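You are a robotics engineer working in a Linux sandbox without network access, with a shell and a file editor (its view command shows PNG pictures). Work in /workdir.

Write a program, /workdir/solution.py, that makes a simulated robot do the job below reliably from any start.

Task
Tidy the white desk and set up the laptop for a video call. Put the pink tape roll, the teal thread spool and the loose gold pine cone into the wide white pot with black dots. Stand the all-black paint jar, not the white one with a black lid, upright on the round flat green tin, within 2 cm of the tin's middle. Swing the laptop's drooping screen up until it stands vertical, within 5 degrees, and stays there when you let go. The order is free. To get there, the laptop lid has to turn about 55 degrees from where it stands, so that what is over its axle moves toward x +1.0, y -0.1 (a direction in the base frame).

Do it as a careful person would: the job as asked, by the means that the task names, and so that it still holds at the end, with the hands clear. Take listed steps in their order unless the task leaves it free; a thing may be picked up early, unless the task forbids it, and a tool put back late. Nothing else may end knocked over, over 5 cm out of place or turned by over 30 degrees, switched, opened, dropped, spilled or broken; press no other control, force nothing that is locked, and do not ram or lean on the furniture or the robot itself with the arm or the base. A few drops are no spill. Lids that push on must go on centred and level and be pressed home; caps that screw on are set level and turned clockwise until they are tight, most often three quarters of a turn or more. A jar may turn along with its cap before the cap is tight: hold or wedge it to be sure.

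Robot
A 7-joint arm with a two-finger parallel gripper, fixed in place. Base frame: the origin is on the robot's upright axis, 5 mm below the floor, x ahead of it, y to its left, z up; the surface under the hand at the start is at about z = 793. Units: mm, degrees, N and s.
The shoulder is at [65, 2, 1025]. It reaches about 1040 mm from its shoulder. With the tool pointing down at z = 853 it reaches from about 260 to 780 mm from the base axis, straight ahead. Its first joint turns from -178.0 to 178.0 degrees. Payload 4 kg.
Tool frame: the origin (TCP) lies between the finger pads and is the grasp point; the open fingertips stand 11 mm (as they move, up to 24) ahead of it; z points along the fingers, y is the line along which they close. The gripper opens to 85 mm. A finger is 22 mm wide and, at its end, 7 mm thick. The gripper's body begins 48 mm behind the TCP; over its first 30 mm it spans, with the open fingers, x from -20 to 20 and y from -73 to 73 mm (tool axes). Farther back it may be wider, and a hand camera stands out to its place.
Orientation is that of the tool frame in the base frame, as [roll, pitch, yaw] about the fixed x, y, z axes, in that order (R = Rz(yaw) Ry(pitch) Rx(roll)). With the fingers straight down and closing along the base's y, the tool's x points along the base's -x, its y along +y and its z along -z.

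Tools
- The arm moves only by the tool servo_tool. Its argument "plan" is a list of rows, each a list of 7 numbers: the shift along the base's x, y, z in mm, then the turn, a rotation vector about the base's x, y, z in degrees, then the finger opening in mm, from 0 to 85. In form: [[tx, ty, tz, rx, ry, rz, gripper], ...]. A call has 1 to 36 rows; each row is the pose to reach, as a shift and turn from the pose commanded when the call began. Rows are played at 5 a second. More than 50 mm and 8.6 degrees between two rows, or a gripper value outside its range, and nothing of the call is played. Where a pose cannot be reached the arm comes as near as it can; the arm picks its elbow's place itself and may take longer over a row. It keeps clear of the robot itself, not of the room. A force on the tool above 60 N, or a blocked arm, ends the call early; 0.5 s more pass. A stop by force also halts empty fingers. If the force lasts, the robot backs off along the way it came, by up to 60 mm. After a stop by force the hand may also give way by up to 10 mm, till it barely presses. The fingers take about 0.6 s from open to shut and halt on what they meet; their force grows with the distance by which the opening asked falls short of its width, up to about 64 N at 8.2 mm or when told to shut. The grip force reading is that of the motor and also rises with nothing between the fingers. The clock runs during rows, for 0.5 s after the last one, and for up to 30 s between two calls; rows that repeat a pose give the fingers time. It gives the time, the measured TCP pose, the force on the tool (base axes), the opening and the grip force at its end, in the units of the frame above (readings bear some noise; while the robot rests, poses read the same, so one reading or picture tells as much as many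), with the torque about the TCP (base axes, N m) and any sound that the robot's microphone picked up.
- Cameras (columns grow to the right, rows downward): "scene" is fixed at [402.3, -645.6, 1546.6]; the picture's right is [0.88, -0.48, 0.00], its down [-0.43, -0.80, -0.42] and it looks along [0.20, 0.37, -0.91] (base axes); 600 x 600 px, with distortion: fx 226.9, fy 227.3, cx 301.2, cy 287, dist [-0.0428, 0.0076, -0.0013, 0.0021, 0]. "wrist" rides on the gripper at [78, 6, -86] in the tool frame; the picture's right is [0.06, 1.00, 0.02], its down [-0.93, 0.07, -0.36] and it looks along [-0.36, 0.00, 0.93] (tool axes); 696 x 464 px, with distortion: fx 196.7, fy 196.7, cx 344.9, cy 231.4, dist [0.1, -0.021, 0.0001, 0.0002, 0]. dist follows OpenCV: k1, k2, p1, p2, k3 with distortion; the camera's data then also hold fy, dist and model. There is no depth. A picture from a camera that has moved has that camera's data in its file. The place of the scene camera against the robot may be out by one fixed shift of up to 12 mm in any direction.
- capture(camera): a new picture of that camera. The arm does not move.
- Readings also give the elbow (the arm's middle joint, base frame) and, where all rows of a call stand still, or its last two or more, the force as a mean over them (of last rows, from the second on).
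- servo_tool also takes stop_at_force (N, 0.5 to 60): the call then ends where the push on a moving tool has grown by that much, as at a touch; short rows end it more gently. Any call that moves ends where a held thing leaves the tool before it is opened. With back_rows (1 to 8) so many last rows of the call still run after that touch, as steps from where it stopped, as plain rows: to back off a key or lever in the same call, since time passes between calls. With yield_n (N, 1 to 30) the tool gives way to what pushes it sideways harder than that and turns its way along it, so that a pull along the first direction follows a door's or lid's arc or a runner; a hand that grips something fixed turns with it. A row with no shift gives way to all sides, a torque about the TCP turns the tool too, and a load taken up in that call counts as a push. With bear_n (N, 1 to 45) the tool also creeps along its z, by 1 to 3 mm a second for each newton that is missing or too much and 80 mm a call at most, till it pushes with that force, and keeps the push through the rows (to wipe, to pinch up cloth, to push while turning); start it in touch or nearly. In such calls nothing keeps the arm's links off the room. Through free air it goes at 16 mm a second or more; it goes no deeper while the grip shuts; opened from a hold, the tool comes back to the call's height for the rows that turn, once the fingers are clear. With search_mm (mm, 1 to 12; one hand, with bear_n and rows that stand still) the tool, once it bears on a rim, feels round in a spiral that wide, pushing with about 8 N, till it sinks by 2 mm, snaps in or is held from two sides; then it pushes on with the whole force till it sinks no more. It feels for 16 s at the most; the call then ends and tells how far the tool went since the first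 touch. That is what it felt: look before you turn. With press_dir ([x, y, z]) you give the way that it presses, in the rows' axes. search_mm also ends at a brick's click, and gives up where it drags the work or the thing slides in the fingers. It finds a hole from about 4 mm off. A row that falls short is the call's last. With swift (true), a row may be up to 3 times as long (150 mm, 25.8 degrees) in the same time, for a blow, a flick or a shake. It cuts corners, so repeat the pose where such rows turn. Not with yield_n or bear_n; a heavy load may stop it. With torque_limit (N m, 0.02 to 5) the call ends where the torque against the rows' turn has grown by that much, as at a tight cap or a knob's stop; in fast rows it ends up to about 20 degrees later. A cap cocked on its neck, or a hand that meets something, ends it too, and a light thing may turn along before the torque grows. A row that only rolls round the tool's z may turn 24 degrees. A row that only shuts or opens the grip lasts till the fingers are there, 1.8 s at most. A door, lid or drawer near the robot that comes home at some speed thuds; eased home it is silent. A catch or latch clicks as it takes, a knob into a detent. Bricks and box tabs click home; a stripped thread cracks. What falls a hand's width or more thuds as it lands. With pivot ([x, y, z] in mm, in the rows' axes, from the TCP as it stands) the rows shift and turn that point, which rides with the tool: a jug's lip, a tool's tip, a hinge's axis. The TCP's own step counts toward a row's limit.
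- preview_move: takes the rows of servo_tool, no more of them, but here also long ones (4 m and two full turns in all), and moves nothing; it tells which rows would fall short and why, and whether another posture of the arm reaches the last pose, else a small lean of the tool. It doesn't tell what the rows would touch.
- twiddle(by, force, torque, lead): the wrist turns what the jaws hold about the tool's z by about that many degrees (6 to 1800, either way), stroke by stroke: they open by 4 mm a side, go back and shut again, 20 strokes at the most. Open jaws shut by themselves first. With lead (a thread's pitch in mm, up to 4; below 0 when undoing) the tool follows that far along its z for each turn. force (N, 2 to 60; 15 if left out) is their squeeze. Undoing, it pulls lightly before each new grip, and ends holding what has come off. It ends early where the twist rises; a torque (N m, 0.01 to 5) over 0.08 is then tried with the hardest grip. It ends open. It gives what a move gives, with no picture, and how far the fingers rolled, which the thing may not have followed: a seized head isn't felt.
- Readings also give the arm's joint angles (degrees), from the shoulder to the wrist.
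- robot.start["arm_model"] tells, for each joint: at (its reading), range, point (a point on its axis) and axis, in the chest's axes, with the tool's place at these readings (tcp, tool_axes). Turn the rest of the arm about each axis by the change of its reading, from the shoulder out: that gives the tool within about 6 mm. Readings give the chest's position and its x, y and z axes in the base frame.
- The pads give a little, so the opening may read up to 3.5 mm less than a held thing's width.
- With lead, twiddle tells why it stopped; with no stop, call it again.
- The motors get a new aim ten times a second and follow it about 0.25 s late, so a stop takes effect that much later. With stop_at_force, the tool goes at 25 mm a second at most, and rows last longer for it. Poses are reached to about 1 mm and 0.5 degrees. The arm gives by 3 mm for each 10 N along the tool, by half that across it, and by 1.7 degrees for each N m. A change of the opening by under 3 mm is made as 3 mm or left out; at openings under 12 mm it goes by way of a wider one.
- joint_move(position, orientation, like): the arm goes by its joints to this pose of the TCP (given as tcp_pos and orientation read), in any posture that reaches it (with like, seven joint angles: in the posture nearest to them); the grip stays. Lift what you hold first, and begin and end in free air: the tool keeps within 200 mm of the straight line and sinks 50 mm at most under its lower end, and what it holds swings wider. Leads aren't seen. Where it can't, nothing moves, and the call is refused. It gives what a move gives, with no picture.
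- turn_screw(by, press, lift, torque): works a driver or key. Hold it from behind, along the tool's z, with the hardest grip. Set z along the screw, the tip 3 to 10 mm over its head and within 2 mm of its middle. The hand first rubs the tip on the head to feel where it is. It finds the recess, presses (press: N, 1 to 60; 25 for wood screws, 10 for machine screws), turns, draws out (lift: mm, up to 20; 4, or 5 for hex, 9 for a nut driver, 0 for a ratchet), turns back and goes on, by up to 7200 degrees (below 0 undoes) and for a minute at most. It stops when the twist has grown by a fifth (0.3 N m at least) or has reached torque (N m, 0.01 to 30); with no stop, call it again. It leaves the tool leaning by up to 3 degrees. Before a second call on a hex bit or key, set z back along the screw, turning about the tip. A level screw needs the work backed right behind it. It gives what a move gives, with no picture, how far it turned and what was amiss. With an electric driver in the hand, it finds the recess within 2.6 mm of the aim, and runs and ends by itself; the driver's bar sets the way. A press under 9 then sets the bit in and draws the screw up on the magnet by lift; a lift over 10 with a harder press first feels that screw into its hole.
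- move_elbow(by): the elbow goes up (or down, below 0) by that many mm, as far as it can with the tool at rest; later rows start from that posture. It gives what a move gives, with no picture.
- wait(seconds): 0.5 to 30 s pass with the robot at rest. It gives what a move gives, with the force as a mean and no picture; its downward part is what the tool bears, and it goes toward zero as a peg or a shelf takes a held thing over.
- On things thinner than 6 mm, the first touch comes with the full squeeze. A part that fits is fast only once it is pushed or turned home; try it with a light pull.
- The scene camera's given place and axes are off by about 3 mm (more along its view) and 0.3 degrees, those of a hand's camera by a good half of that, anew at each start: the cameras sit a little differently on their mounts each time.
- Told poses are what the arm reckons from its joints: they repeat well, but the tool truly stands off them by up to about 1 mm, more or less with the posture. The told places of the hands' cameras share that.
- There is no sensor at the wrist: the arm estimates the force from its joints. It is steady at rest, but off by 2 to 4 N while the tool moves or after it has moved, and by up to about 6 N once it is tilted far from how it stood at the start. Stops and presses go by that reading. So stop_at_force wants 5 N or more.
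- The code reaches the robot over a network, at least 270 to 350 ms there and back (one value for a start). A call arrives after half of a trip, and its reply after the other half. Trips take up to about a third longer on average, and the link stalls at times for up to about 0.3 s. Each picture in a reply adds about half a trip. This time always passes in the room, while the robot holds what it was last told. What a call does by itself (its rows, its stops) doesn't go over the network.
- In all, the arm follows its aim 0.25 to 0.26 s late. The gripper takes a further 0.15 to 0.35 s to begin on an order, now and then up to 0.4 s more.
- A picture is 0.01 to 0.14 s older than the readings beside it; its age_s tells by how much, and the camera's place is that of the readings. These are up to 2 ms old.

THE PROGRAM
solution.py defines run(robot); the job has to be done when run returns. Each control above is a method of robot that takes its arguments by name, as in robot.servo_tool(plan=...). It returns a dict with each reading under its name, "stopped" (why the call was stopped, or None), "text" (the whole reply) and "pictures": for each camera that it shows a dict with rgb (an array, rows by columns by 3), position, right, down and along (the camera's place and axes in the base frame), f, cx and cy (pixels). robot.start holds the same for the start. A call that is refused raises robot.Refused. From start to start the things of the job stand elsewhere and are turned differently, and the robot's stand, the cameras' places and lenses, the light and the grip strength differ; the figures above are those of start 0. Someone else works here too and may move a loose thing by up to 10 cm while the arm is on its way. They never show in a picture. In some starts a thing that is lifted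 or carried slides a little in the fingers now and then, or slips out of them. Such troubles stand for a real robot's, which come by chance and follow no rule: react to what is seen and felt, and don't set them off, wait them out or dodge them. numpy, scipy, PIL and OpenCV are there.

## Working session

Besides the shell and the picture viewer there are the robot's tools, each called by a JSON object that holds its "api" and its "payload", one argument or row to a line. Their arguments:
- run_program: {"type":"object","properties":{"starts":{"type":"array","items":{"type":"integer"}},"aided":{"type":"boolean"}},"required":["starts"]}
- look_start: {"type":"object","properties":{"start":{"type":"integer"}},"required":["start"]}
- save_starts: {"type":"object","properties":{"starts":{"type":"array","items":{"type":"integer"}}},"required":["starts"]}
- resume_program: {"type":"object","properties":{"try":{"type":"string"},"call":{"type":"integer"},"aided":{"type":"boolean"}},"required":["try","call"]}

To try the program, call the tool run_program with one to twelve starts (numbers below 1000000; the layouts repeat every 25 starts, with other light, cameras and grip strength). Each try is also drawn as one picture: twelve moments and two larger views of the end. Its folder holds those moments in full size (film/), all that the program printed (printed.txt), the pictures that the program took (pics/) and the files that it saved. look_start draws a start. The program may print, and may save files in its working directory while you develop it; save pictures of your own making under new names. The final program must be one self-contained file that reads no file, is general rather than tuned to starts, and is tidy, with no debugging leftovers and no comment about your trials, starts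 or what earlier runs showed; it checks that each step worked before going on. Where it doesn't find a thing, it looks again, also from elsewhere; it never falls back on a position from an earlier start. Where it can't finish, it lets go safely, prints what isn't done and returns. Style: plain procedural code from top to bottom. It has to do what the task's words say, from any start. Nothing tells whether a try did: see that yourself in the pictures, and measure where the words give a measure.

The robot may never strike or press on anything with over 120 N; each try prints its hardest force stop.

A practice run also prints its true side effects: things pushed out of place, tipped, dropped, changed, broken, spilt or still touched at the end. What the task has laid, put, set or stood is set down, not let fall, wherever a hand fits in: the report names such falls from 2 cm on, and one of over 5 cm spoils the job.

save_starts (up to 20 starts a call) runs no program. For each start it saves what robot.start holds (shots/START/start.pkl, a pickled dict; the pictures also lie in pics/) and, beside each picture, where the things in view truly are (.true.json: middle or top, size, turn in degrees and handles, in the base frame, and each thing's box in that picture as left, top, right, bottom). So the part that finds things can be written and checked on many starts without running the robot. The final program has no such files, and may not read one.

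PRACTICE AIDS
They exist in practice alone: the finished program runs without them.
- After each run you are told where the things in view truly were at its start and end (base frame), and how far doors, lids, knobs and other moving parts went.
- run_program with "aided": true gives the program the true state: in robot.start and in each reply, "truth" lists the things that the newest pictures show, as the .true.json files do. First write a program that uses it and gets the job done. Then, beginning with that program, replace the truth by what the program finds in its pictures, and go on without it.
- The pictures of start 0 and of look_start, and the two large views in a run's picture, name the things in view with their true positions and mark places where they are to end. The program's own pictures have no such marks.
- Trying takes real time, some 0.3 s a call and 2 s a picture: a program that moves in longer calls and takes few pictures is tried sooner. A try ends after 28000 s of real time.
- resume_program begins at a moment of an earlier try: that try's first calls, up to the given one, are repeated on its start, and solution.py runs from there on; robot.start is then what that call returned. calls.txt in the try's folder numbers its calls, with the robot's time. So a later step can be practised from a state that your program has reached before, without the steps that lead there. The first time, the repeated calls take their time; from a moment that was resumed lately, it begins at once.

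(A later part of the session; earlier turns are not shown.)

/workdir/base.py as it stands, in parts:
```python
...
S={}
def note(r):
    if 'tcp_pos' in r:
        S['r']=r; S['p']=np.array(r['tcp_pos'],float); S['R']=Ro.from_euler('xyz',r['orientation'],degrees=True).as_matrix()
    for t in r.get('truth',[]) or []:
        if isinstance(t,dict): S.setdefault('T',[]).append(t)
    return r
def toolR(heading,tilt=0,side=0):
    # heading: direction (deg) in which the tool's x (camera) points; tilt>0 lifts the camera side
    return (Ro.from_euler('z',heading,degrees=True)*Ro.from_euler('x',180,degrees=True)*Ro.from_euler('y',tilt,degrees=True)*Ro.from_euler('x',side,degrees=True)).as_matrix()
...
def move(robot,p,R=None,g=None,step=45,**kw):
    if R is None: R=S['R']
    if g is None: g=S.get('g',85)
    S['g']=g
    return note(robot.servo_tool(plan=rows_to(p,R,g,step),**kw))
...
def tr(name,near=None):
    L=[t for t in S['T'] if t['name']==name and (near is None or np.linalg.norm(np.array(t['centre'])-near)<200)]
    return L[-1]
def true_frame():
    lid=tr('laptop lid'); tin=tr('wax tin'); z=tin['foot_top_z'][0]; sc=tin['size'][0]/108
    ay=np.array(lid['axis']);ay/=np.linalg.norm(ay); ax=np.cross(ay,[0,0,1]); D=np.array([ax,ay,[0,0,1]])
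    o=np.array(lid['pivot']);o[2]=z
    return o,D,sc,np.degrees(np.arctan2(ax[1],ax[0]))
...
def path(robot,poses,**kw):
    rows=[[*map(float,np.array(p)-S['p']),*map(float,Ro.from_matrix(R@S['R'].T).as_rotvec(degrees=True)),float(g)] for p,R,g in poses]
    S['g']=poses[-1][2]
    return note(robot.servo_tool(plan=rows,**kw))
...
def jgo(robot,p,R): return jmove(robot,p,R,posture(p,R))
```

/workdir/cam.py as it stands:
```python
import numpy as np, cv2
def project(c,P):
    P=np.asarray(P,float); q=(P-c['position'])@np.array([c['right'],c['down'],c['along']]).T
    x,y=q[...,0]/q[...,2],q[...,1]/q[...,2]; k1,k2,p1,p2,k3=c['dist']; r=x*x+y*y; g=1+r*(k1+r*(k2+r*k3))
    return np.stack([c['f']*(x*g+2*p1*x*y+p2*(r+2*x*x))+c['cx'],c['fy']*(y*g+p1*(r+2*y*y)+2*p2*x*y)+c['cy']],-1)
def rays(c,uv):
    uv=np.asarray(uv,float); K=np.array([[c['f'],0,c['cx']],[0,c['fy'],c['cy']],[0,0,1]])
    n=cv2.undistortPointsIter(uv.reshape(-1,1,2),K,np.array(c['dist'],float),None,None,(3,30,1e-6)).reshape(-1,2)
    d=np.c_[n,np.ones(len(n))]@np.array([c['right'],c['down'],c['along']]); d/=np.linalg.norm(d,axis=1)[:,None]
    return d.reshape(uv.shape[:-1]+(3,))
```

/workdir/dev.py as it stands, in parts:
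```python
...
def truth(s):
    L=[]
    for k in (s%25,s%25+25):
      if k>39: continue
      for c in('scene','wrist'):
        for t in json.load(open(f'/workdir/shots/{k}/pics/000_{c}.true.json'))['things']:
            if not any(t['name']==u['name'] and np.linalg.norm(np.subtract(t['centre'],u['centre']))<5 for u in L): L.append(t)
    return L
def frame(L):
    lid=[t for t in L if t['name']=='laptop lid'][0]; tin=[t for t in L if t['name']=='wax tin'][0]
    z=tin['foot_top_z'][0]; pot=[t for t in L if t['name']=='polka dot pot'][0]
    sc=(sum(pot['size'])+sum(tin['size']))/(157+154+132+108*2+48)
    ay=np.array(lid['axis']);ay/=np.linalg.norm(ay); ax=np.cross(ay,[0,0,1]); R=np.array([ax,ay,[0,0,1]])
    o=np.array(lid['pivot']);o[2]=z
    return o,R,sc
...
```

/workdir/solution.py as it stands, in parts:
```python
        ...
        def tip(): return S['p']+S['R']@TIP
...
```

```bash
cd /workdir && tail -n +57 solution.py; echo ------; cat exp_lever.py; head -c 2500 runs/021_start25/printed.txt
```

```text
    r=note(robot.start)
    o,D0,sc,yaw0=true_frame(); piv0=np.array(tr('laptop lid')['pivot']); L=284*sc
    def st(n,show=True):
        D=true_frame()[1]
        t=tr('laptop lid'); z=D@S['R'][:,2]; tip=D@(S['p']+S['R']@TIP-t['pivot']); th=np.arctan2(-z[2],z[0]); a=np.radians(t['now'])
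        F=D@S['r']['ft_force']; T=D@(S['r']['torque']+np.cross(-S['R']@TIP/1000,S['r']['ft_force']))
        if show or S['r']['stopped']: print(n,'th %.1f a %.1f'%(np.degrees(th),t['now']),tip.round().astype(int),(D0@(t['pivot']-piv0)).round().astype(int),'yaw %.1f'%(true_frame()[3]-yaw0),F.round().astype(int),'T %.1f'%(T[1]),np.round(S['r']['joint angles']).astype(int)[2:6],(S['r']['stopped'] or '')[11:40])
        return np.degrees(th)
    jgo(robot,np.array([420,-140,1180])@D0,toolR(yaw0,30)); move(robot,S['p'],None,0)
    for kind in 'ABC':
        o,D,sc,yaw=true_frame(); piv=np.array(tr('laptop lid')['pivot']); a=np.radians(tr('laptop lid')['now']); E=L*np.array([np.cos(a),np.sin(a)])
        rb,y0,head,lean,wc={'A':(170*sc,80*sc,130,0,60),'B':(170*sc,80*sc,60,0,88),'C':(110,192*sc,35,18,0)}[kind]
        if kind=='C':
            for rb in range(110,65,-5):
                th1=90+np.degrees(np.arcsin(rb/np.hypot(175,84.4))-np.arctan2(84.4,175))
                w=piv+np.array([-rb-317*np.cos(np.radians(th1)),y0-103,317*np.sin(np.radians(th1))])@D
                if np.linalg.norm(w-[60,0,1025])<715: break
        T0=piv+np.array([-rb,y0,0])@D; az=yaw if lean else np.degrees(np.arctan2(T0[1]-1.3,T0[0]-60)); U=np.array([np.cos(np.radians(az)),np.sin(np.radians(az)),0]); AX=np.cross([0,0,1],U)
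        def pose(u,h,th):
            R=rot(AX,th-90)@rot(U,lean)@toolR(az+head); return T0+U*(rb-u)/(U@D[0])+[0,0,h]-R@TIP,R,0
        if kind=='C':
            th0=np.degrees(a+np.arcsin((rb*np.sin(a)-20)/np.hypot(175,84.4))-np.arctan2(84.4,175))
            way=[pose(rb+120*(1-f),11+60*(1-f),th0) for f in np.linspace(0,1,12)]
        else:
            e=E-[rb,11]; d=np.linalg.norm(e); th0=np.degrees(np.arctan2(e[1],e[0])-np.arcsin(wc/d)); l0=np.sqrt(d*d-wc*wc)
            way=[]
            for f in np.linspace(0,1,16):
                th=88+(th0-88)*f**1.5; t=np.radians(th); q=E+np.array([np.sin(t),-np.cos(t)])*(wc+15*(1-f*f))-l0*f*np.array([np.cos(t),np.sin(t)])
                way.append(pose(q[0],max(q[1],11),th))
            l,w=(208,38) if kind=='A' else (244,48)
            d=np.hypot(l,w); th1=np.degrees(np.arccos((L*L-d*d-rb*rb)/(2*d*rb))-np.arctan2(w,l))+3
        move(robot,*way[0],step=30)
        if kind!='C': jgo(robot,*way[0][:2])
        path(robot,way[1:]); st('in')
        def load(): return float(np.clip(36+(pitch()-50)*0.5,36,45))
        def pitch():
            z=S['R'][:,2]; return np.degrees(np.arctan2(-z[2],z@U))
        def tip(): return S['p']+S['R']@TIP
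        def nudge(deg,sh,P):
            note(robot.servo_tool(plan=[[*map(float,sh*f),*map(float,AX*deg*f),0] for f in (.5,1)],pivot=[float(x) for x in S['R']@TIP],bear_n=P,press_dir=[0,0,-1]))
        note(robot.servo_tool(plan=[[0,0,0,0,0,0,0]]*6,bear_n=load(),press_dir=[0,0,-1])); st('bear',0)
        tot=0; sht=np.zeros(3)
        if kind!='C': th1-=6
        for k in range(60):
            left=th1-pitch()
            if left<0.5: break
            sh=np.clip((T0-tip())*[1,1,0]*0.6,-3,3); d=min(2,left); tot+=d; sht+=sh
            nudge(d,sh,load()); st('%d lag %.1f sh %.0f'%(k,th0+tot-pitch(),sht@U),kind=='C' and k%3==0)
        st('end lag %.1f sh %.0f'%(th0+tot-pitch(),sht@U))
        for k in range(5): nudge(-3,-sht/5,load()-3*k); st('back',0)
        st('backed')
        if kind=='B':
            goal=tip()-D0[0]*(25+(tr('laptop lid')['pivot']-piv0)@D0[0])
            for k in range(16):
                left=(tip()-goal)@D0[0]
                if left<2: break
                nudge(0,-D0[0]*min(left,4),30); st('drag',k%3==0)
        note(robot.servo_tool(plan=[[0,0,7.*i,0,0,0,0] for i in(1,2,3,4,5)])); st('off',0)
        move(robot,S['p']+[0,0,60]-U*70,step=20); st('out',0)
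    st('final')
------
import numpy as np, cv2, pickle, time
from scipy.spatial.transform import Rotation as Ro
np.set_printoptions(suppress=True,precision=1,linewidth=200)
S={}
def note(r):
    if 'tcp_pos' in r:
        S['r']=r; S['p']=np.array(r['tcp_pos'],float); S['R']=Ro.from_euler('xyz',r['orientation'],degrees=True).as_matrix()
    for t in r.get('truth',[]) or []:
        if isinstance(t,dict): S.setdefault('T',[]).append(t)
    return r
def toolR(heading,tilt=0,side=0):
    # heading: direction (deg) in which the tool's x (camera) points; tilt>0 lifts the camera side
    return (Ro.from_euler('z',heading,degrees=True)*Ro.from_euler('x',180,degrees=True)*Ro.from_euler('y',tilt,degrees=True)*Ro.from_euler('x',side,degrees=True)).as_matrix()
def rows_to(p,R,g,step=45,turn=8):
    d=np.array(p,float)-S['p']; rv=Ro.from_matrix(R@S['R'].T).as_rotvec(degrees=True)
    n=int(max(1,np.ceil(np.linalg.norm(d)/step),np.ceil(np.linalg.norm(rv)/turn)))
    return [[*map(float,d*k/n),*map(float,rv*k/n),float(g)] for k in range(1,n+1)]
def move(robot,p,R=None,g=None,step=45,**kw):
    if R is None: R=S['R']
    if g is None: g=S.get('g',85)
    S['g']=g
    return note(robot.servo_tool(plan=rows_to(p,R,g,step),**kw))
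def jmove(robot,p,R,like):
    return note(robot.joint_move(position=[float(x) for x in p],orientation=[float(x) for x in Ro.from_matrix(R).as_euler('xyz',degrees=True)],like=[float(x) for x in like]))
def tr(name,near=None):
    L=[t for t in S['T'] if t['name']==name and (near is None or np.linalg.norm(np.array(t['centre'])-near)<200)]
    return L[-1]
def true_frame():
    lid=tr('laptop lid'); tin=tr('wax tin'); z=tin['foot_top_z'][0]; sc=tin['size'][0]/108
    ay=np.array(lid['axis']);ay/=np.linalg.norm(ay); ax=np.cross(ay,[0,0,1]); D=np.array([ax,ay,[0,0,1]])
    o=np.array(lid['pivot']);o[2]=z
    return o,D,sc,np.degrees(np.arctan2(ax[1],ax[0]))
def pr(n):
    r=S['r']; print(n,r['tcp_pos'],r['ft_force'],r['finger_gap'],r['grip_force'],np.round(r['joint angles']).astype(int),(r['stopped'] or '')[:60],r.get('sound',''))
def lidinfo():
    t=tr('laptop lid'); print('     ',t['centre'],t['pivot'],t['now'],[(u['centre'],u['tilt']) for u in S['r']['truth'] if u['name'] in('laptop','laptop riser')])
def path(robot,poses,**kw):
    rows=[[*map(float,np.array(p)-S['p']),*map(float,Ro.from_matrix(R@S['R'].T).as_rotvec(degrees=True)),float(g)] for p,R,g in poses]
    S['g']=poses[-1][2]
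    return note(robot.servo_tool(plan=rows,**kw))
def Hd(D,th,roll=0,yaw=0):
    # tool pitched th below level, pointing at the lid; roll 0: camera to the left, roll 90: camera on top
    t=np.radians(th); z=np.array([np.cos(t),0,-np.sin(t)]); x=np.array([0,1.,0]); R=np.c_[x,np.cross(z,x),z]
    return D.T@Ro.from_euler('z',yaw,degrees=True).as_matrix()@R@Ro.from_euler('z',roll,degrees=True).as_matrix()
def posture(p,R):
    w=np.array(p)-309.5*R[:,2]-[60,1.3,1025]; r=np.hypot(w[0],w[1]); d=min(np.hypot(r,w[2]),735); a,b=420.8,314.4
    q1=np.arctan2(w[1],w[0]); q4=np.pi-np.arccos((a*a+b*b-d*d)/(2*a*b)); q2=np.arctan2(r,w[2])-np.arccos((a*a+d*d-b*b)/(2*a*d))
    M=Ro.from_euler('ZY',[q1,q2+q4]).as_matrix().T@R@np.diag([-1,-1,1.])
    e=Ro.from_matrix(M).as_euler('ZYZ',degrees=True)
    if abs(e[0])>90: e=np.array([e[0]+180,-e[1],e[2]+180])
    e=(e+180)%360-180
    return np.r_[np.degrees([q1,q2,0,q4]),-e[0],e[1],-e[2]]
def jgo(robot,p,R): return jmove(robot,p,R,posture(p,R))
def run(robot):
    r=note(robot.start)
    o,D0,sc,yaw0=true_frame(); piv0=np.array(tr('laptop lid')['pivot']); L=284*sc
    y0=70*sc; rb=167*sc
    pt=np.array([0,0,24.])
    def st(n,show=True):
        D=true_frame()[1]
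        t=tr('laptop lid'); z=D@S['R'][:,2]; tip=D@(S['p']+S['R']@pt-t['pivot']); th=np.arctan2(-z[2],z[0]); a=np.radians(t['now'])
        e=np.array([L*np.cos(a)+tip[0],L*np.sin(a)-tip[2]]); l=e@[np.cos(th),np.sin(th)]; w=e@[-np.sin(th),np.cos(th)]
        F=D@S['r']['ft_force']; T=D@(S['r']['torque']+np.cross(-S['R']@pt/1000,S['r']['ft_force']))
        if show or S['r']['stopped']: print(n,'th %.1f a %.1f l %.0f w %.1f'%(np.degrees(th),t['now'],l,w),tip.round().astype(int),(D@(t['pivot']-piv0)).round().astype(int)[:2],F.round().astype(int),'T %.1f'%(T[1]),np.round(S['r']['joint angles']).astype(int)[2:6],(S['r']['stopped'] or '')[11:40])
        return t['now'],l
    jgo(robot,np.array([420,-140,1180])@D0,toolR(yaw0,30)); move(robot,S['p'],None,0)
    for roll,wc,end in((-40,60,186),(30,88,234),(-20,62,999),(-20,62,998)):
        o,D,sc,yaw=true_frame(); piv=np.array(tr('laptop lid')['pivot']); a=np.radians(tr('laptop lid')['now']); E=L*np.array([np.cos(a),np.sin(a)])
        T0=piv+np.array([-rb,y0,0])@D; az=np.degrees(np.arctan2(T0[1]-1.3,T0[0]-60)); U=np.array([np.cos(np.radians(az)),np.sin(np.radians(az)),0]); AX=np.cross([0,0,1],U)
        def pose(u,h,th):
            R=Hd(D,th,roll,az-yaw); return T0+U*(rb-u)/(U@D[0])+[0,0,h]-R@pt,R,0
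        e=E-[rb,11]; d=np.linalg.norm(e); th0=np.degrees(np.arctan2(e[1],e[0])-np.arcsin(wc/d)); l0=np.sqrt(d*d-wc*wc)
        way=[]
        for f in np.linspace(0,1,16):
            th=88+(th0-88)*f**1.5; t=np.radians(th); q=E+np.array([np.sin(t),-np.cos(t)])*(wc+15*(1-f*f))-l0*f*np.array([np.cos(t),np.sin(t)])
            way.append(pose(q[0],max(q[1],11),th))
        move(robot,*way[0],step=30); jgo(robot,*way[0][:2]); st('pre',0)
        path(robot,way[1:]); st('in')
        kw=dict(bear_n=45,press_dir=[0,0,-1])
        def turn(step,n):
            rows=[[0,0,0,*map(float,AX*step/n*(i+1)),0] for i in range(n)]
            note(robot.servo_tool(plan=rows,pivot=[float(x) for x in S['R']@pt],**kw))
        note(robot.servo_tool(plan=[[0,0,0,0,0,0,0]]*8,**kw)); nb=0
        if end>900:
            if end==999: extra=0
            else: extra=88-np.degrees(a)
            t=np.radians(88+extra); e=L*np.array([np.cos(t),np.sin(t)])-[rb-1,-2]; th1=np.degrees(np.arctan2(e[1],e[0])-np.arcsin(43/np.linalg.norm(e)))
            angs=list(np.linspace(0,th1-th0,29)[1:])+[th1-th0]*2+[th1-th0-2*i for i in range(1,6)]
            note(robot.servo_tool(plan=[[0,0,0,*map(float,AX*x),0] for x in angs],pivot=[float(x) for x in S['R']@pt],**kw)); print(th1)
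        for k in range(40*(end<900)):
            turn(3,6)
            an,l=st(k,end>900 and k%2); nb+=bool(S['r']['stopped'])
            if an>86 or l>end or nb>3: break
        st('end'); turn(-10,5); note(robot.servo_tool(plan=[[0,0,8.*i,0,0,0,0] for i in(1,2,3,4)])); st('off',0)
        move(robot,S['p']-S['R'][:,2]*100-U*30)
in th 46.8 a 35.0 [-170   80   11] [0 0 0] yaw 0.0 [-1  1  1] T -0.0 [ -2 127  -2 -13] 
18 lag 11.0 sh -13 th 70.0 a 45.0 [-173   79    0] [ 8 -2  0] yaw -0.6 [-2 -2  0] T -0.3 [ -2 101   0  32] row 2: the arm was blocked (h
end lag 11.3 sh -16 th 70.8 a 45.0 [-174   79   -1] [ 8 -2  0] yaw -0.6 [-3 -2 16] T -0.7 [ -2 100   0  33] 
backed th 56.9 a 44.9 [-171   80    2] [14 -5  0] yaw -1.2 [-17   0  29] T 0.3 [ -3 114   1   8] 
in th 53.8 a 44.9 [-170   81   12] [14 -5  0] yaw -1.2 [-2  0  0] T -0.2 [  0 117   0   4] 
13 lag 10.5 sh -14 th 71.1 a 52.9 [-166   80   -1] [16 -6  0] yaw -1.2 [-1  1  1] T 0.0 [-1 97  1 35] row 2: the arm was blocked (h
20 lag 20.0 sh -33 th 75.6 a 55.5 [-165   81   -2] [16 -6  0] yaw -1.2 [-3  1  3] T -0.2 [-2 91  2 43] row 2: the arm was blocked (h
26 lag 28.9 sh -51 th 78.6 a 57.2 [-165   81   -2] [16 -6  0] yaw -1.2 [-3  2  3] T -0.1 [-2 87  2 48] row 2: the arm was blocked (h
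end lag 37.1 sh -69 th 82.4 a 58.9 [-165   81   -3] [16 -6  0] yaw -1.2 [ 0  0 41] T -3.6 [-3 81  2 55] 
backed th 76.6 a 59.0 [-163   81   -2] [ 56 -21   0] yaw -5.3 [-19   0  34] T -0.3 [-2 78  3 50] 
drag th 76.1 a 59.0 [-164   81   -2] [ 57 -21   0] yaw -5.3 [-10  -1  30] T -0.2 [-2 79  3 49] 
drag th 74.2 a 58.9 [-164   81   -2] [ 57 -21   0] yaw -5.3 [10  0 27] T 0.1 [-2 82  3 45] 
drag th 73.3 a 58.8 [-170   81   -2] [ 56 -21   0] yaw -5.3 [19  1 29] T 0.5 [-2 85  3 43] 
drag th 73.0 a 58.8 [-181   79   -2] [ 56 -20   0] yaw -5.3 [18  1 30] T 0.0 [-3 88  3 41] 
drag th 73.0 a 58.7 [-192   79   -2] [ 55 -20   0] yaw -5.3 [21  3 30] T 0.6 [-3 90  3 40] 
drag th 73.1 a 58.7 [-203   78   -2] [ 54 -20   0] yaw -5.3 [18  4 30] T 0.2 [-3 92  3 39] 
in th 46.0 a 58.6 [-75 193  11] [ 54 -20   0] yaw -5.3 [-1 -1  0] T 0.0 [-30  96 -39   5] 
0 lag 1.7 sh 0 th 46.3 a 58.6 [-75 193   4] [ 55 -20   0] yaw -5.3 [-11  -1  34] T 0.4 [-30  95 -39   5] 
3 lag 3.9 sh -3 th 50.1 a 58.6 [-74 193   6] [ 56 -20  -3] yaw -5.3 [-6  2 32] T -0.7 [-20  91 -39  14] 
5 lag 7.0 sh -7 th 51.4 a 58.6 [-80 192   5] [ 59 -23  -1] yaw -7.0 [-4 -2 -1] T -1.4 [-17  90 -38  16] row 2: the arm was blocked (h
6 lag 7.6 sh -10 th 52.8 a 58.7 [-80 193   6] [ 59 -23  -3] yaw -7.0 [ 0 -1 11] T -0.8 [-15  88 -37  19] 
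9 lag 11.8 sh -19 th 54.9 a 58.8 [-85 192   6] [ 63 -24  -3] yaw -8.2 [-3  1  1] T -1.1 [-11  86 -35  23] row 2: the arm was blocked (h
12 lag 13.7 sh -29 th 59.1 a 58.8 [-84 192  10] [ 64 -24 -10] yaw -8.2 [ 2  1 32] T -0.6 [ -6  80 -32  30] 
13 lag 16.0 sh -32 th 58.9 a 58.9
```

```bash
cd /workdir && head -40 runs/021_start100/calls.txt | cut -c1-260; ls runs; ls runs/021_start100
```

```text
1 10.8 s joint_move
2 12.6 s servo_tool
3 16.6 s servo_tool
4 18.0 s joint_move
5 21.9 s servo_tool
6 23.9 s servo_tool
7 25.1 s servo_tool
8 26.4 s servo_tool
9 27.6 s servo_tool
10 28.8 s servo_tool
11 30.2 s servo_tool
12 31.4 s servo_tool
13 32.6 s servo_tool
14 34.3 s servo_tool
15 35.5 s servo_tool
16 36.7 s servo_tool
17 38.0 s servo_tool
18 39.2 s servo_tool
19 40.4 s servo_tool
20 41.6 s servo_tool
21 42.8 s servo_tool
22 44.0 s servo_tool
23 45.3 s servo_tool
24 46.5 s servo_tool
25 47.8 s servo_tool
26 49.0 s servo_tool
27 50.2 s servo_tool
28 51.4 s servo_tool
29 52.6 s servo_tool
30 53.8 s servo_tool
31 55.0 s servo_tool
32 56.2 s servo_tool
33 58.0 s servo_tool
34 59.8 s servo_tool
35 62.8 s servo_tool
36 64.0 s joint_move
37 67.8 s servo_tool
38 69.9 s servo_tool
39 71.1 s servo_tool
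40 72.4 s servo_tool
003_start2
004_start26
005_start100
005_start103
006_start100
006_start110
007_start100
007_start5
007_start8
008_start0
008_start100
008_start25
008_start50
009_start1
009_start10
009_start100
009_start2
009_start25
009_start3
009_start4
009_start6
009_start7
009_start9
010_start25
010_start6
011_start5
012_start0
012_start2
012_start25
013_start10
013_start25
014_start100
014_start5
015_start100
015_start6
016_start100
017_start100
017_start6
018_start100
018_start6
019_start0
020_start100
020_start25
020_start6
021_start100
021_start25
calls.txt
film
film.png
pics
printed.txt
solution.py
```

View /workdir/start0/pics/000_scene.png

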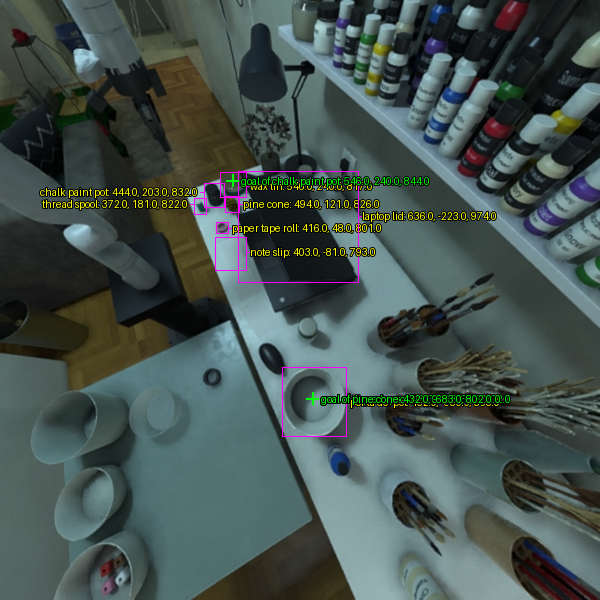

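```bash
cd /workdir; for d in 014_start5 019_start0; do echo == $d; cut -c1-130 runs/$d/printed.txt | head -70; done
```

```text
== 014_start5
pull 67.12996141777512
pre th 34.9 a 35.0 l -6 w 0.3 [-242    0  169] [0 0 0] [4 1 3] T 0.8 [-47  76 118  87  36] 
grip th 35.1 a 34.9 l 34 w -1.0 [-209    1  147] [0 0 0] [3 1 4] T 0.8 [-48  84 115  94  35] 
8.5
pulled th 34.9 a 34.7 l 34 w -0.8 [-209   -1  146] [-65   1   0] [8 1 2] T 0.7 [-47  76 124  92  33] 
let go th 34.9 a 34.7 l -16 w -0.7 [-250    0  174] [-65   1   0] [4 2 3] T 0.7 [-47  65 126  81  36] 
pre th 87.9 a 34.7 l 61 w 73.8 [-309   71  101] [-65   1   0] [1 0 1] T 0.3 [15 12 91 -4 72] 
k th 75.3 a 34.7 l 117 w 74.3 [-280   71   32] [-65   1   0] [0 2 2] T 0.3 [ 14  10 108  -9  44] 
k th 58.0 a 34.7 l 132 w 62.7 [-221   71   20] [-65   1   0] [1 0 2] T 0.3 [ 16  -5 118 -21  16] 
in th 45.0 a 34.7 l 157 w 60.8 [-170   71   11] [-65   1   0] [2 2 2] T 0.8 [ 25 -32 123 -14 -10] 
end th 64.2 a 41.7 l 194 w 40.7 [-168   70    0] [-64   1   0] [-20   2  44] T -1.2 [ 25   0 104 -12  27] 
off th 54.1 a 41.7 l 182 w 73.7 [-169   71    2] [-64   1   0] [ 1  2 14] T 0.7 [ 24 -16 115  -7   7] 
rolled th 48.8 a 41.6 l 172 w 91.9 [-172   72    2] [-64   1   0] [4 0 4] T 0.8 [ 26 -30 120 -38  -4] 
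end th 80.2 a 56.4 l 239 w 51.4 [-170   73   -3] [-63   0   0] [-14   5  45] T -0.8 [ 34  22  84 -18  55] 
off th 69.2 a 56.3 l 223 w 95.4 [-171   73   -1] [-63   0   0] [ 2  2 13] T 0.2 [ 27  18  99 -22  37] 
rolled th 77.1 a 56.3 l 232 w 65.8 [-173   71    0] [-63   0   0] [ 2 -2  1] T 0.6 [30  8 89 -8 48] 
0 th 78.6 a 56.3 l 236 w 59.9 [-172   71   -3] [-63   0   0] [-13   1  44] T 0.7 [32  7 87 -8 51] 
1 th 81.2 a 56.2 l 239 w 48.5 [-172   71   -3] [-63   0   0] [-13   2  45] T 0.7 [34  8 83 -8 55] 
2 th 83.6 a 56.3 l 242 w 38.9 [-172   71   -4] [-63   0   0] [-14   2  43] T 0.4 [35  8 80 -7 59] 
3 th 86.0 a 58.7 l 249 w 39.3 [-172   71   -4] [-63   0   0] [-13   3  44] T 0.3 [37  8 76 -7 63] 
4 th 88.7 a 61.3 l 257 w 38.7 [-172   71   -4] [-63   0   0] [-12   3  46] T 0.6 [39  8 73 -6 68] 
5 th 90.5 a 63.2 l 263 w 38.9 [-172   71   -4] [-63   0   0] [-15   4  47] T -0.1 [40  9 70 -6 71] 
6 th 92.7 a 65.6 l 270 w 39.2 [-172   71   -4] [-63   0   0] [-12   7  46] T 0.1 [42  9 66 -5 74] 
7 th 95.1 a 68.0 l 277 w 38.9 [-172   71   -4] [-61   0   0] [-10   3  42] T -0.3 [44  9 62 -5 79] 
8 th 97.7 a 71.2 l 285 w 40.5 [-172   71   -4] [-61   0   0] [-13   4  44] T -0.5 [47  9 58 -4 83] 
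9 th 100.2 a 74.2 l 293 w 41.4 [-171   71   -3] [-61   0   0] [-9  2 52] T -0.4 [49  9 54 -4 88] 
10 th 102.2 a 76.8 l 300 w 42.3 [-171   71   -3] [-61   0   0] [-8  4 45] T -0.2 [51  9 50 -4 92] 
11 th 105.1 a 80.3 l 310 w 42.8 [-171   71   -3] [-61   0   0] [-8  4 48] T -0.4 [54  9 44 -4 97] 
12 th 107.6 a 83.4 l 318 w 43.5 [-171   71   -2] [-61   0   0] [-5  4 47] T 0.0 [ 57   9  38  -4 102] 
13 th 110.4 a 86.7 l 326 w 43.3 [-171   71   -2] [-61   0   0] [-4  3 47] T -0.1 [ 61  10  31  -4 108] 
14 th 112.5 a 89.3 l 333 w 43.2 [-171   71   -1] [-61   0   0] [-1  4 46] T -0.2 [ 64  10  24  -4 114] 
15 th 114.4 a 91.9 l 339 w 43.4 [-170   71   -2] [-61   0   0] [-3  0  0] T -0.2 [ 68   9  18  -3 119]  the force on the tool pass
end th 114.4 a 91.9 l 339 w 43.4 [-170   71   -2] [-61   0   0] [-3  0  0] T -0.2 [ 68   9  18  -3 119]  the force on the tool pas
off th 114.2 a 91.9 l 338 w 44.4 [-169   71   -1] [-61   0   0] [-1  1  2] T 0.1 [ 67   9  18  -3 119] 
== 019_start0
in th 45.8 a 35.0 l 155 w 59.0 [-167.    70.6   11.1] [0 0] [1 1 0] T [ 0.  -0.1 -0.1] 
end th 69.1 a 45.4 l 202 w 39.6 [-164.2   68.5   -0.6] [ 6 -1] [-5  0 45] T [ 0.2 -0.9  0.1] 
in th 45.8 a 45.4 l 159 w 110.8 [-167.9   69.7   10.8] [1 2] [0 0 1] T [ 0.  -0.2  0.1] 
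0 th 46.3 a 45.3 l 166 w 113.5 [-167.5   69.6    3.7] [6 0] [-9  1 44] T [0.  0.1 0. ] 
1 th 50.7 a 45.3 l 174 w 100.3 [-166.9   69.4    3.4] [6 0] [-8  1 45] T [-0.1  0.3 -0. ] 
2 th 55.1 a 45.2 l 183 w 86.1 [-166.2   69.2    2.4] [6 0] [-8  1 46] T [0.1 0.3 0. ] 
3 th 57.4 a 46.2 l 188 w 83.4 [-165.8   69.1    2. ] [6 0] [-9  1 44] T [-0.1 -0.8  0.1] 
4 th 61.1 a 48.3 l 195 w 81.8 [-166.2   69.1    1.4] [7 0] [-8  1 45] T [-0.3 -0.6  0.1] 
5 th 65.4 a 50.9 l 205 w 79.3 [-165.7   69.     0.6] [7 0] [-6  1 44] T [ 0.  -0.6  0.2] 
6 th 68.9 a 52.9 l 213 w 76.1 [-165.6   68.7   -0.1] [7 0] [-6  0 45] T [ 0.1 -0.7  0. ] 
7 th 73.2 a 55.3 l 223 w 71.2 [-165.1   68.7   -0.9] [7 0] [-5  0 46] T [ 0.  -0.7 -0. ] 
8 th 77.3 a 57.9 l 233 w 66.9 [-164.8   68.6   -1.5] [7 0] [-4  0 44] T [-0.1 -0.7 -0. ] 
9 th 81.6 a 60.5 l 243 w 61.0 [-164.7   68.5   -2.4] [7 0] [-2  0 44] T [ 0.  -0.9  0.1] 
10 th 85.6 a 62.9 l 253 w 55.1 [-164.7   68.5   -3.4] [7 0] [-1  0 44] T [ 0.1 -0.7  0.1] 
11 th 89.2 a 65.3 l 261 w 49.8 [-164.6   68.4   -3.9] [7 0] [-1  0 46] T [-0.1 -0.9 -0.1] 
12 th 91.8 a 67.0 l 267 w 45.6 [-164.8   68.4   -3.8] [7 0] [-4  0 45] T [-0.  -1.8 -0.1] 
13 th 96.0 a 70.0 l 275 w 38.8 [-164.4   68.5   -3. ] [7 0] [-2 -1 46] T [ 0.1 -1.5 -0.2] 
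14 th 101.8 a 77.1 l 293 w 42.2 [-164.5   68.6   -1.6] [7 0] [ 3 -3 47] T [ 0.4 -0.5 -0.1] 
end th 101.8 a 77.1 l 293 w 42.2 [-164.5   68.6   -1.6] [7 0] [ 3 -3 47] T [ 0.4 -0.5 -0.1] 
```

```bash
cd /workdir && cat > t4.py <<'E'
from dev import *
for k in range(25):
    L=truth(k); o,R,sc=frame(L); lid=[t for t in L if t['name']=='laptop lid'][0]
    sh=R@(np.array([60,1.3,1025])-lid['pivot'])
    out=[]
    for y in (80*sc,):
        w=np.array([-43,y,307])-sh; out.append(np.linalg.norm(w))
    print(k,'s %.3f'%sc,'yaw %.0f'%np.degrees(np.arctan2(R[0,1],R[0,0])),sh.round(),np.round(out))
print([ (t['name'],t['centre'],t['size']) for t in truth(0) if 'laptop' in t['name']])
E
python3 t4.py
```

```text
0 s 1.000 yaw -5 [-710.  172.  133.] [696.]
1 s 0.907 yaw -8 [-684.  120.  212.] [649.]
2 s 0.979 yaw -6 [-704.  162.  157.] [683.]
3 s 0.987 yaw 43 [-721.  130.  142.] [700.]
4 s 1.010 yaw -5 [-775.  135.  125.] [756.]
5 s 1.017 yaw 0 [-792.  154.  116.] [776.]
6 s 0.993 yaw -10 [-724.  150.  144.] [704.]
7 s 0.979 yaw -7 [-716.  131.  160.] [691.]
8 s 1.007 yaw -1 [-776.  107.  139.] [753.]
9 s 1.010 yaw 2 [-752.  142.  123.] [735.]
10 s 0.888 yaw -10 [-703.  127.  245.] [665.]
11 s 0.918 yaw -4 [-719.  163.  206.] [690.]
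12 s 0.990 yaw 1 [-700.  119.  146.] [677.]
13 s 1.017 yaw -4 [-702.  192.  125.] [693.]
14 s 1.024 yaw 2 [-745.  134.  129.] [726.]
15 s 0.926 yaw 2 [-759.   78.  199.] [724.]
16 s 1.006 yaw -1 [-743.  112.  127.] [724.]
17 s 1.017 yaw -6 [-741.  139.  119.] [725.]
18 s 1.010 yaw -7 [-719.  152.  133.] [702.]
19 s 0.987 yaw -3 [-727.  143.  158.] [703.]
20 s 0.890 yaw 1 [-670.  142.  239.] [634.]
21 s 0.990 yaw -2 [-734.  183.  158.] [714.]
22 s 0.982 yaw -1 [-727.  166.  157.] [705.]
23 s 0.905 yaw -5 [-704.  139.  215.] [671.]
24 s 0.914 yaw -4 [-762.  155.  206.] [730.]Traceback (most recent call last):
  File "/workdir/t4.py", line 9, in <module>
    print([ (t['name'],t['centre'],t['size']) for t in truth(0) if 'laptop' in t['name']])
                                   ~^^^^^^^^
KeyError: 'size'
```

```bash
cd /workdir && tail -n +53 runs/020_start25/solution.py; for s in 100 25 6; do cut -c1-150 runs/020_start$s/printed.txt; echo; done
```

```text
def jgo(robot,p,R): return jmove(robot,p,R,posture(p,R))
TIP=np.array([0,0,24.])
def rot(axis,deg): return Ro.from_rotvec(np.array(axis,float)*deg,degrees=True).as_matrix()
def run(robot):
    r=note(robot.start)
    o,D0,sc,yaw0=true_frame(); piv0=np.array(tr('laptop lid')['pivot']); L=284*sc
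    def st(n,show=True):
        D=true_frame()[1]
        t=tr('laptop lid'); z=D@S['R'][:,2]; tip=D@(S['p']+S['R']@TIP-t['pivot']); th=np.arctan2(-z[2],z[0]); a=np.radians(t['now'])
        F=D@S['r']['ft_force']; T=D@(S['r']['torque']+np.cross(-S['R']@TIP/1000,S['r']['ft_force']))
        if show or S['r']['stopped']: print(n,'th %.1f a %.1f'%(np.degrees(th),t['now']),tip.round().astype(int),(D0@(t['pivot']-piv0)).round().astype(int),'yaw %.1f'%(true_frame()[3]-yaw0),F.round().astype(int),'T %.1f'%(T[1]),np.round(S['r']['joint angles']).astype(int)[2:6],(S['r']['stopped'] or '')[11:40])
        return np.degrees(th)
    jgo(robot,np.array([420,-140,1180])@D0,toolR(yaw0,30)); move(robot,S['p'],None,0)
    for kind in 'ABC':
        o,D,sc,yaw=true_frame(); piv=np.array(tr('laptop lid')['pivot']); a=np.radians(tr('laptop lid')['now']); E=L*np.array([np.cos(a),np.sin(a)])
        rb,y0,head,lean,wc={'A':(170*sc,80*sc,130,0,60),'B':(170*sc,80*sc,60,0,88),'C':(110,192*sc,35,18,0)}[kind]
        if kind=='C':
            for rb in range(120,65,-5):
                th1=90+np.degrees(np.arcsin(rb/np.hypot(175,84.4))-np.arctan2(84.4,175))
                w=piv+np.array([-rb-317*np.cos(np.radians(th1)),y0-103,317*np.sin(np.radians(th1))])@D
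                if np.linalg.norm(w-[60,0,1025])<715: break
        T0=piv+np.array([-rb,y0,0])@D; az=yaw if lean else np.degrees(np.arctan2(T0[1]-1.3,T0[0]-60)); U=np.array([np.cos(np.radians(az)),np.sin(np.radians(az)),0]); AX=np.cross([0,0,1],U)
        def pose(u,h,th):
            R=rot(AX,th-90)@rot(U,lean)@toolR(az+head); return T0+U*(rb-u)/(U@D[0])+[0,0,h]-R@TIP,R,0
        if kind=='C':
            th0=np.degrees(a+np.arcsin((rb*np.sin(a)-20)/np.hypot(175,84.4))-np.arctan2(84.4,175))
            way=[pose(rb+120*(1-f),11+60*(1-f),th0) for f in np.linspace(0,1,12)]
        else:
            e=E-[rb,11]; d=np.linalg.norm(e); th0=np.degrees(np.arctan2(e[1],e[0])-np.arcsin(wc/d)); l0=np.sqrt(d*d-wc*wc)
            way=[]
            for f in np.linspace(0,1,16):
                th=88+(th0-88)*f**1.5; t=np.radians(th); q=E+np.array([np.sin(t),-np.cos(t)])*(wc+15*(1-f*f))-l0*f*np.array([np.cos(t),np.sin(t)])
                way.append(pose(q[0],max(q[1],11),th))
            l,w=(208,38) if kind=='A' else (244,48)
            d=np.hypot(l,w); th1=np.degrees(np.arccos((L*L-d*d-rb*rb)/(2*d*rb))-np.arctan2(w,l))+3
        move(robot,*way[0],step=30); st('pre',0)
        path(robot,way[1:]); st('in')
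        kw=dict(bear_n=45,press_dir=[0,0,-1])
        def turn(angs):
            note(robot.servo_tool(plan=[[0,0,0,*map(float,AX*x),0] for x in angs],pivot=[float(x) for x in S['R']@TIP],**kw))
        note(robot.servo_tool(plan=[[0,0,0,0,0,0,0]]*8,**kw)); st('bear',0)
        if kind=='C':
            turn(np.linspace(0,th1-th0,25)[1:]); lag=th1-st('cmd %.1f'%th1)
            if S['r']['stopped']: note(robot.servo_tool(plan=[[0,0,0,0,0,0,0]]*8,**kw)); lag*=2
            turn(list(np.linspace(0,lag,11)[1:])+[lag]*1+list(lag-np.linspace(0,lag+6,6)[1:]))
        else:
            d=th1-th0; turn(list(np.linspace(0,d,30)[1:])+[d]+list(d-np.linspace(0,15,7)[1:]))
        st('end')
        if kind=='B':
            pull=30+(tr('laptop lid')['pivot']-piv0)@D0[0]
            note(robot.servo_tool(plan=[[*map(float,-D0[0]*pull*f),0,0,0,0] for f in np.linspace(0,1,11)[1:]],**kw)); st('drag')
        note(robot.servo_tool(plan=[[0,0,7.*i,0,0,0,0] for i in(1,2,3,4,5)])); st('off',0)
        move(robot,S['p']+[0,0,60]-U*70,step=20); st('out',0)
    st('final')
in th 46.5 a 35.0 [-170   79   11] [0 0 0] yaw 0.0 [ 2 -1 -1] T 0.3 [  6 128   8 -14] 
end th 58.6 a 43.1 [-176   80    1] [15 -4  0] yaw -0.6 [ 0 -1 44] T 0.7 [ -7 113  12  11] 
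in th 50.7 a 43.1 [-170   79   11] [11 -2  0] yaw 0.0 [ 2 -1  0] T 0.5 [  1 121   5  -4] 
end th 70.6 a 57.4 [-169   78   -1] [21 -6  0] yaw -1.8 [ 4  1 45] T 0.8 [-4 96  5 34] 
drag th 70.2 a 57.3 [-169   77   -1] [-22  -1   0] yaw 0.0 [10  1 47] T 0.7 [ -4 106   5  29] 
in th 56.4 a 57.3 [-120  192   10] [-32   3   0] yaw 1.1 [2 1 1] T 0.7 [-27 112 -44  18] 
cmd 102.4 th 92.2 a 82.1 [-116  192   -1] [-26   2   0] yaw 0.6 [2 2 5] T 0.4 [  2  68 -19  74] row 24: the arm was blocked (
end th 107.4 a 89.0 [-138  189   -1] [10  1  0] yaw 0.0 [0 1 1] T 0.1 [  3  34 -18 103] row 13: the force on the tool
final th 107.4 a 89.0 [-208  188   93] [10  1  0] yaw 0.0 [2 1 1] T 0.3 [  2  50 -17 104] 

in th 46.5 a 35.0 [-171   80   11] [0 0 0] yaw 0.0 [ 0 -1 -1] T -0.1 [  7 128  11 -14] 
end th 60.0 a 44.5 [-168   81    1] [ 4 -2  0] yaw 0.0 [-9 -1 47] T 0.5 [ -8 112  15  13] 
in th 53.0 a 44.4 [-170   81   11] [ 4 -2  0] yaw 0.0 [1 0 1] T 0.2 [  0 120   7   0] 
end th 71.6 a 57.7 [-171   79   -2] [10 -4  0] yaw -1.2 [-6  2 46] T 0.2 [-6 98  6 35] 
drag th 64.5 a 57.7 [-170   79    0] [ 9 -4  0] yaw -1.2 [0 0 1] T 0.1 [ -6 107   6  22] row 10: the arm was blocked (
in th 57.0 a 57.7 [-120  192   11] [ 9 -4  0] yaw -1.2 [-1  0  0] T -0.1 [-24 104 -32  19] 
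cmd 102.4 th 91.2 a 79.5 [-121  190    0] [23 -7  0] yaw -2.9 [-6 -1  0] T -0.9 [ -2  54 -17  78] row 24: the arm was blocked (
end th 102.6 a 79.5 [-160  182    8] [ 67 -19   0] yaw -10.6 [-2  0  1] T -0.3 [ -1   5 -17 112] row 8: the arm was blocked (h
final th 103.6 a 79.5 [-236  170  102] [ 67 -19   0] yaw -10.6 [ 0 -2  0] T -0.1 [-14  36  -7 104] 

in th 46.2 a 35.0 [-169   79   11] [0 0 0] yaw 0.0 [-2  1  0] T -0.4 [ 10 127  13 -16] 
end th 59.5 a 43.9 [-172   78    0] [13 -3  0] yaw -1.1 [-4 -2 46] T 0.3 [ -8 111  18  12] 
in th 51.8 a 43.9 [-169   79   11] [ 8 -1  0] yaw -0.6 [0 1 0] T -0.1 [  1 119   6  -2] 
end th 71.3 a 58.3 [-166   80   -3] [18 -5  0] yaw -1.7 [ 4  2 45] T 0.3 [-5 94  6 35] 
drag th 70.5 a 58.2 [-165   81   -2] [-23  -1   0] yaw 0.0 [-1  0  1] T -0.1 [ -6 104   6  29] row 10: the arm was blocked (
in th 57.8 a 58.2 [-120  191   11] [-23  -1   0] yaw 0.0 [-2 -2  1] T -0.4 [-26 108 -35  16] 
cmd 102.4 th 93.8 a 82.4 [-118  190   -3] [-14  -3   0] yaw -0.6 [-16   0  45] T -4.6 [  0  59 -18  77] 
end th 99.8 a 87.0 [-121  189   -3] [ 3 -4  0] yaw 0.0 [-2  0  5] T -0.5 [  1  44 -17  90] row 12: the force on the tool
final th 100.7 a 87.0 [-195  188   90] [ 4 -3  0] yaw -0.6 [-1  0  0] T -0.1 [  0  57 -16  93] 
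```

```bash
cd /workdir && cat > e22.py <<'E'
TIP=np.array([0,0,24.])
def rot(axis,deg): return Ro.from_rotvec(np.array(axis,float)*deg,degrees=True).as_matrix()
def run(robot):
    r=note(robot.start)
    o,D0,sc,yaw0=true_frame(); piv0=np.array(tr('laptop lid')['pivot']); L=284*sc
    def st(n,show=True):
        D=true_frame()[1]
        t=tr('laptop lid'); z=D@S['R'][:,2]; tip=D@(S['p']+S['R']@TIP-t['pivot']); th=np.arctan2(-z[2],z[0]); a=np.radians(t['now'])
        e=np.array([L*np.cos(a)+tip[0],L*np.sin(a)-tip[2]]); l=e@[np.cos(th),np.sin(th)]/np.hypot(z[0],z[2]); w=e@[-np.sin(th),np.cos(th)]
        F=D@S['r']['ft_force']; T=D@(S['r']['torque']+np.cross(-S['R']@TIP/1000,S['r']['ft_force']))
        if show or S['r']['stopped']: print(n,'th %.1f a %.1f l %.0f w %.1f'%(np.degrees(th),t['now'],l,w),tip.round().astype(int),(D0@(t['pivot']-piv0)).round().astype(int),'yaw %.1f'%(true_frame()[3]-yaw0),F.round().astype(int),'T %.1f'%(T[1]),np.round(S['r']['joint angles']).astype(int)[1:6],(S['r']['stopped'] or '')[11:40])
        return np.degrees(th)
    jgo(robot,np.array([420,-140,1180])@D0,toolR(yaw0,30)); move(robot,S['p'],None,0)
    for kind in 'ABC':
        o,D,sc,yaw=true_frame(); piv=np.array(tr('laptop lid')['pivot']); a=np.radians(tr('laptop lid')['now']); E=L*np.array([np.cos(a),np.sin(a)])
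        if np.linalg.norm(piv-piv0)>45: print('abort'); return
        rb,y0,head,wc={'A':(170*sc,100*sc,130,60),'B':(170*sc,100*sc,45,93),'C':(172*sc,135*sc,125,56)}[kind]
        lean=0
        if kind=='C':
            while True:
                lean=np.degrees(np.arccos(min(1,np.sqrt(np.sum((E-[rb,0])**2)-40**2)/288)))
                if lean<25: break
                rb+=3
            print('lean',lean,'rb',rb)
        T0=piv+np.array([-rb,y0,0])@D; az=yaw if kind=='C' else np.degrees(np.arctan2(T0[1]-1.3,T0[0]-60)); U=np.array([np.cos(np.radians(az)),np.sin(np.radians(az)),0]); AX=np.cross([0,0,1],U)
        def pose(u,h,th):
            R=rot(AX,th-90)@rot(U,lean)@toolR(az+head); return T0+U*(rb-u)/(U@D[0])+[0,0,h]-R@TIP,R,0
        e=E-[rb,11]; d=np.linalg.norm(e); th0=np.degrees(np.arctan2(e[1],e[0])-np.arcsin(wc/d)); l0=np.sqrt(d*d-wc*wc)
        if kind=='C':
            way=[pose(rb+60*(1-f),11+40*(1-f),th0) for f in np.linspace(0,1,6)]
            t=np.radians(89); e=L*np.array([np.cos(t),np.sin(t)])-[rb,0]; th1=np.degrees(np.arctan2(e[1],e[0])-np.arcsin(43/np.linalg.norm(e)))
        else:
            way=[]
            for f in np.linspace(0,1,16):
                th=88+(th0-88)*f**1.5; t=np.radians(th); q=E+np.array([np.sin(t),-np.cos(t)])*(wc+15*(1-f*f))-l0*f*np.array([np.cos(t),np.sin(t)])
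                way.append(pose(q[0],max(q[1],11),th))
            l,w=(208,38) if kind=='A' else (268,44)
            d=np.hypot(l,w); th1=np.degrees(np.arccos((L*L-d*d-rb*rb)/(2*d*rb))-np.arctan2(w,l))+(3 if kind=='A' else 7)
        move(robot,*way[0],step=30); st('pre',0)
        if kind!='C': jgo(robot,*way[0][:2])
        path(robot,way[1:]); st('in')
        kw=dict(bear_n=42,press_dir=[0,0,-1])
        def turn(angs):
            note(robot.servo_tool(plan=[[0,0,0,*map(float,AX*x),0] for x in angs],pivot=[float(x) for x in S['R']@TIP],**kw))
        note(robot.servo_tool(plan=[[0,0,0,0,0,0,0]]*8,**kw)); st('bear')
        if kind=='C':
            turn(np.linspace(0,th1-th0,25)[1:]); lag=th1-st('cmd %.1f'%th1)
            if not S['r']['stopped']:
                turn(np.linspace(0,lag,6)[1:]); st('more')
            turn(np.linspace(0,-7,11)[1:])
        else:
            d=th1-th0; turn(list(np.linspace(0,d,29)[1:])+[d]+list(d-np.linspace(0,14,8)[1:]))
        st('end')
        note(robot.servo_tool(plan=[[0,0,7.*i,0,0,0,0] for i in(1,2,3,4,5)])); st('off')
        move(robot,S['p']+[0,0,40]-U*70,step=20); st('out',0)
    st('final')
E
cat base.py e22.py > solution.py
```

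```text
(no output)
```

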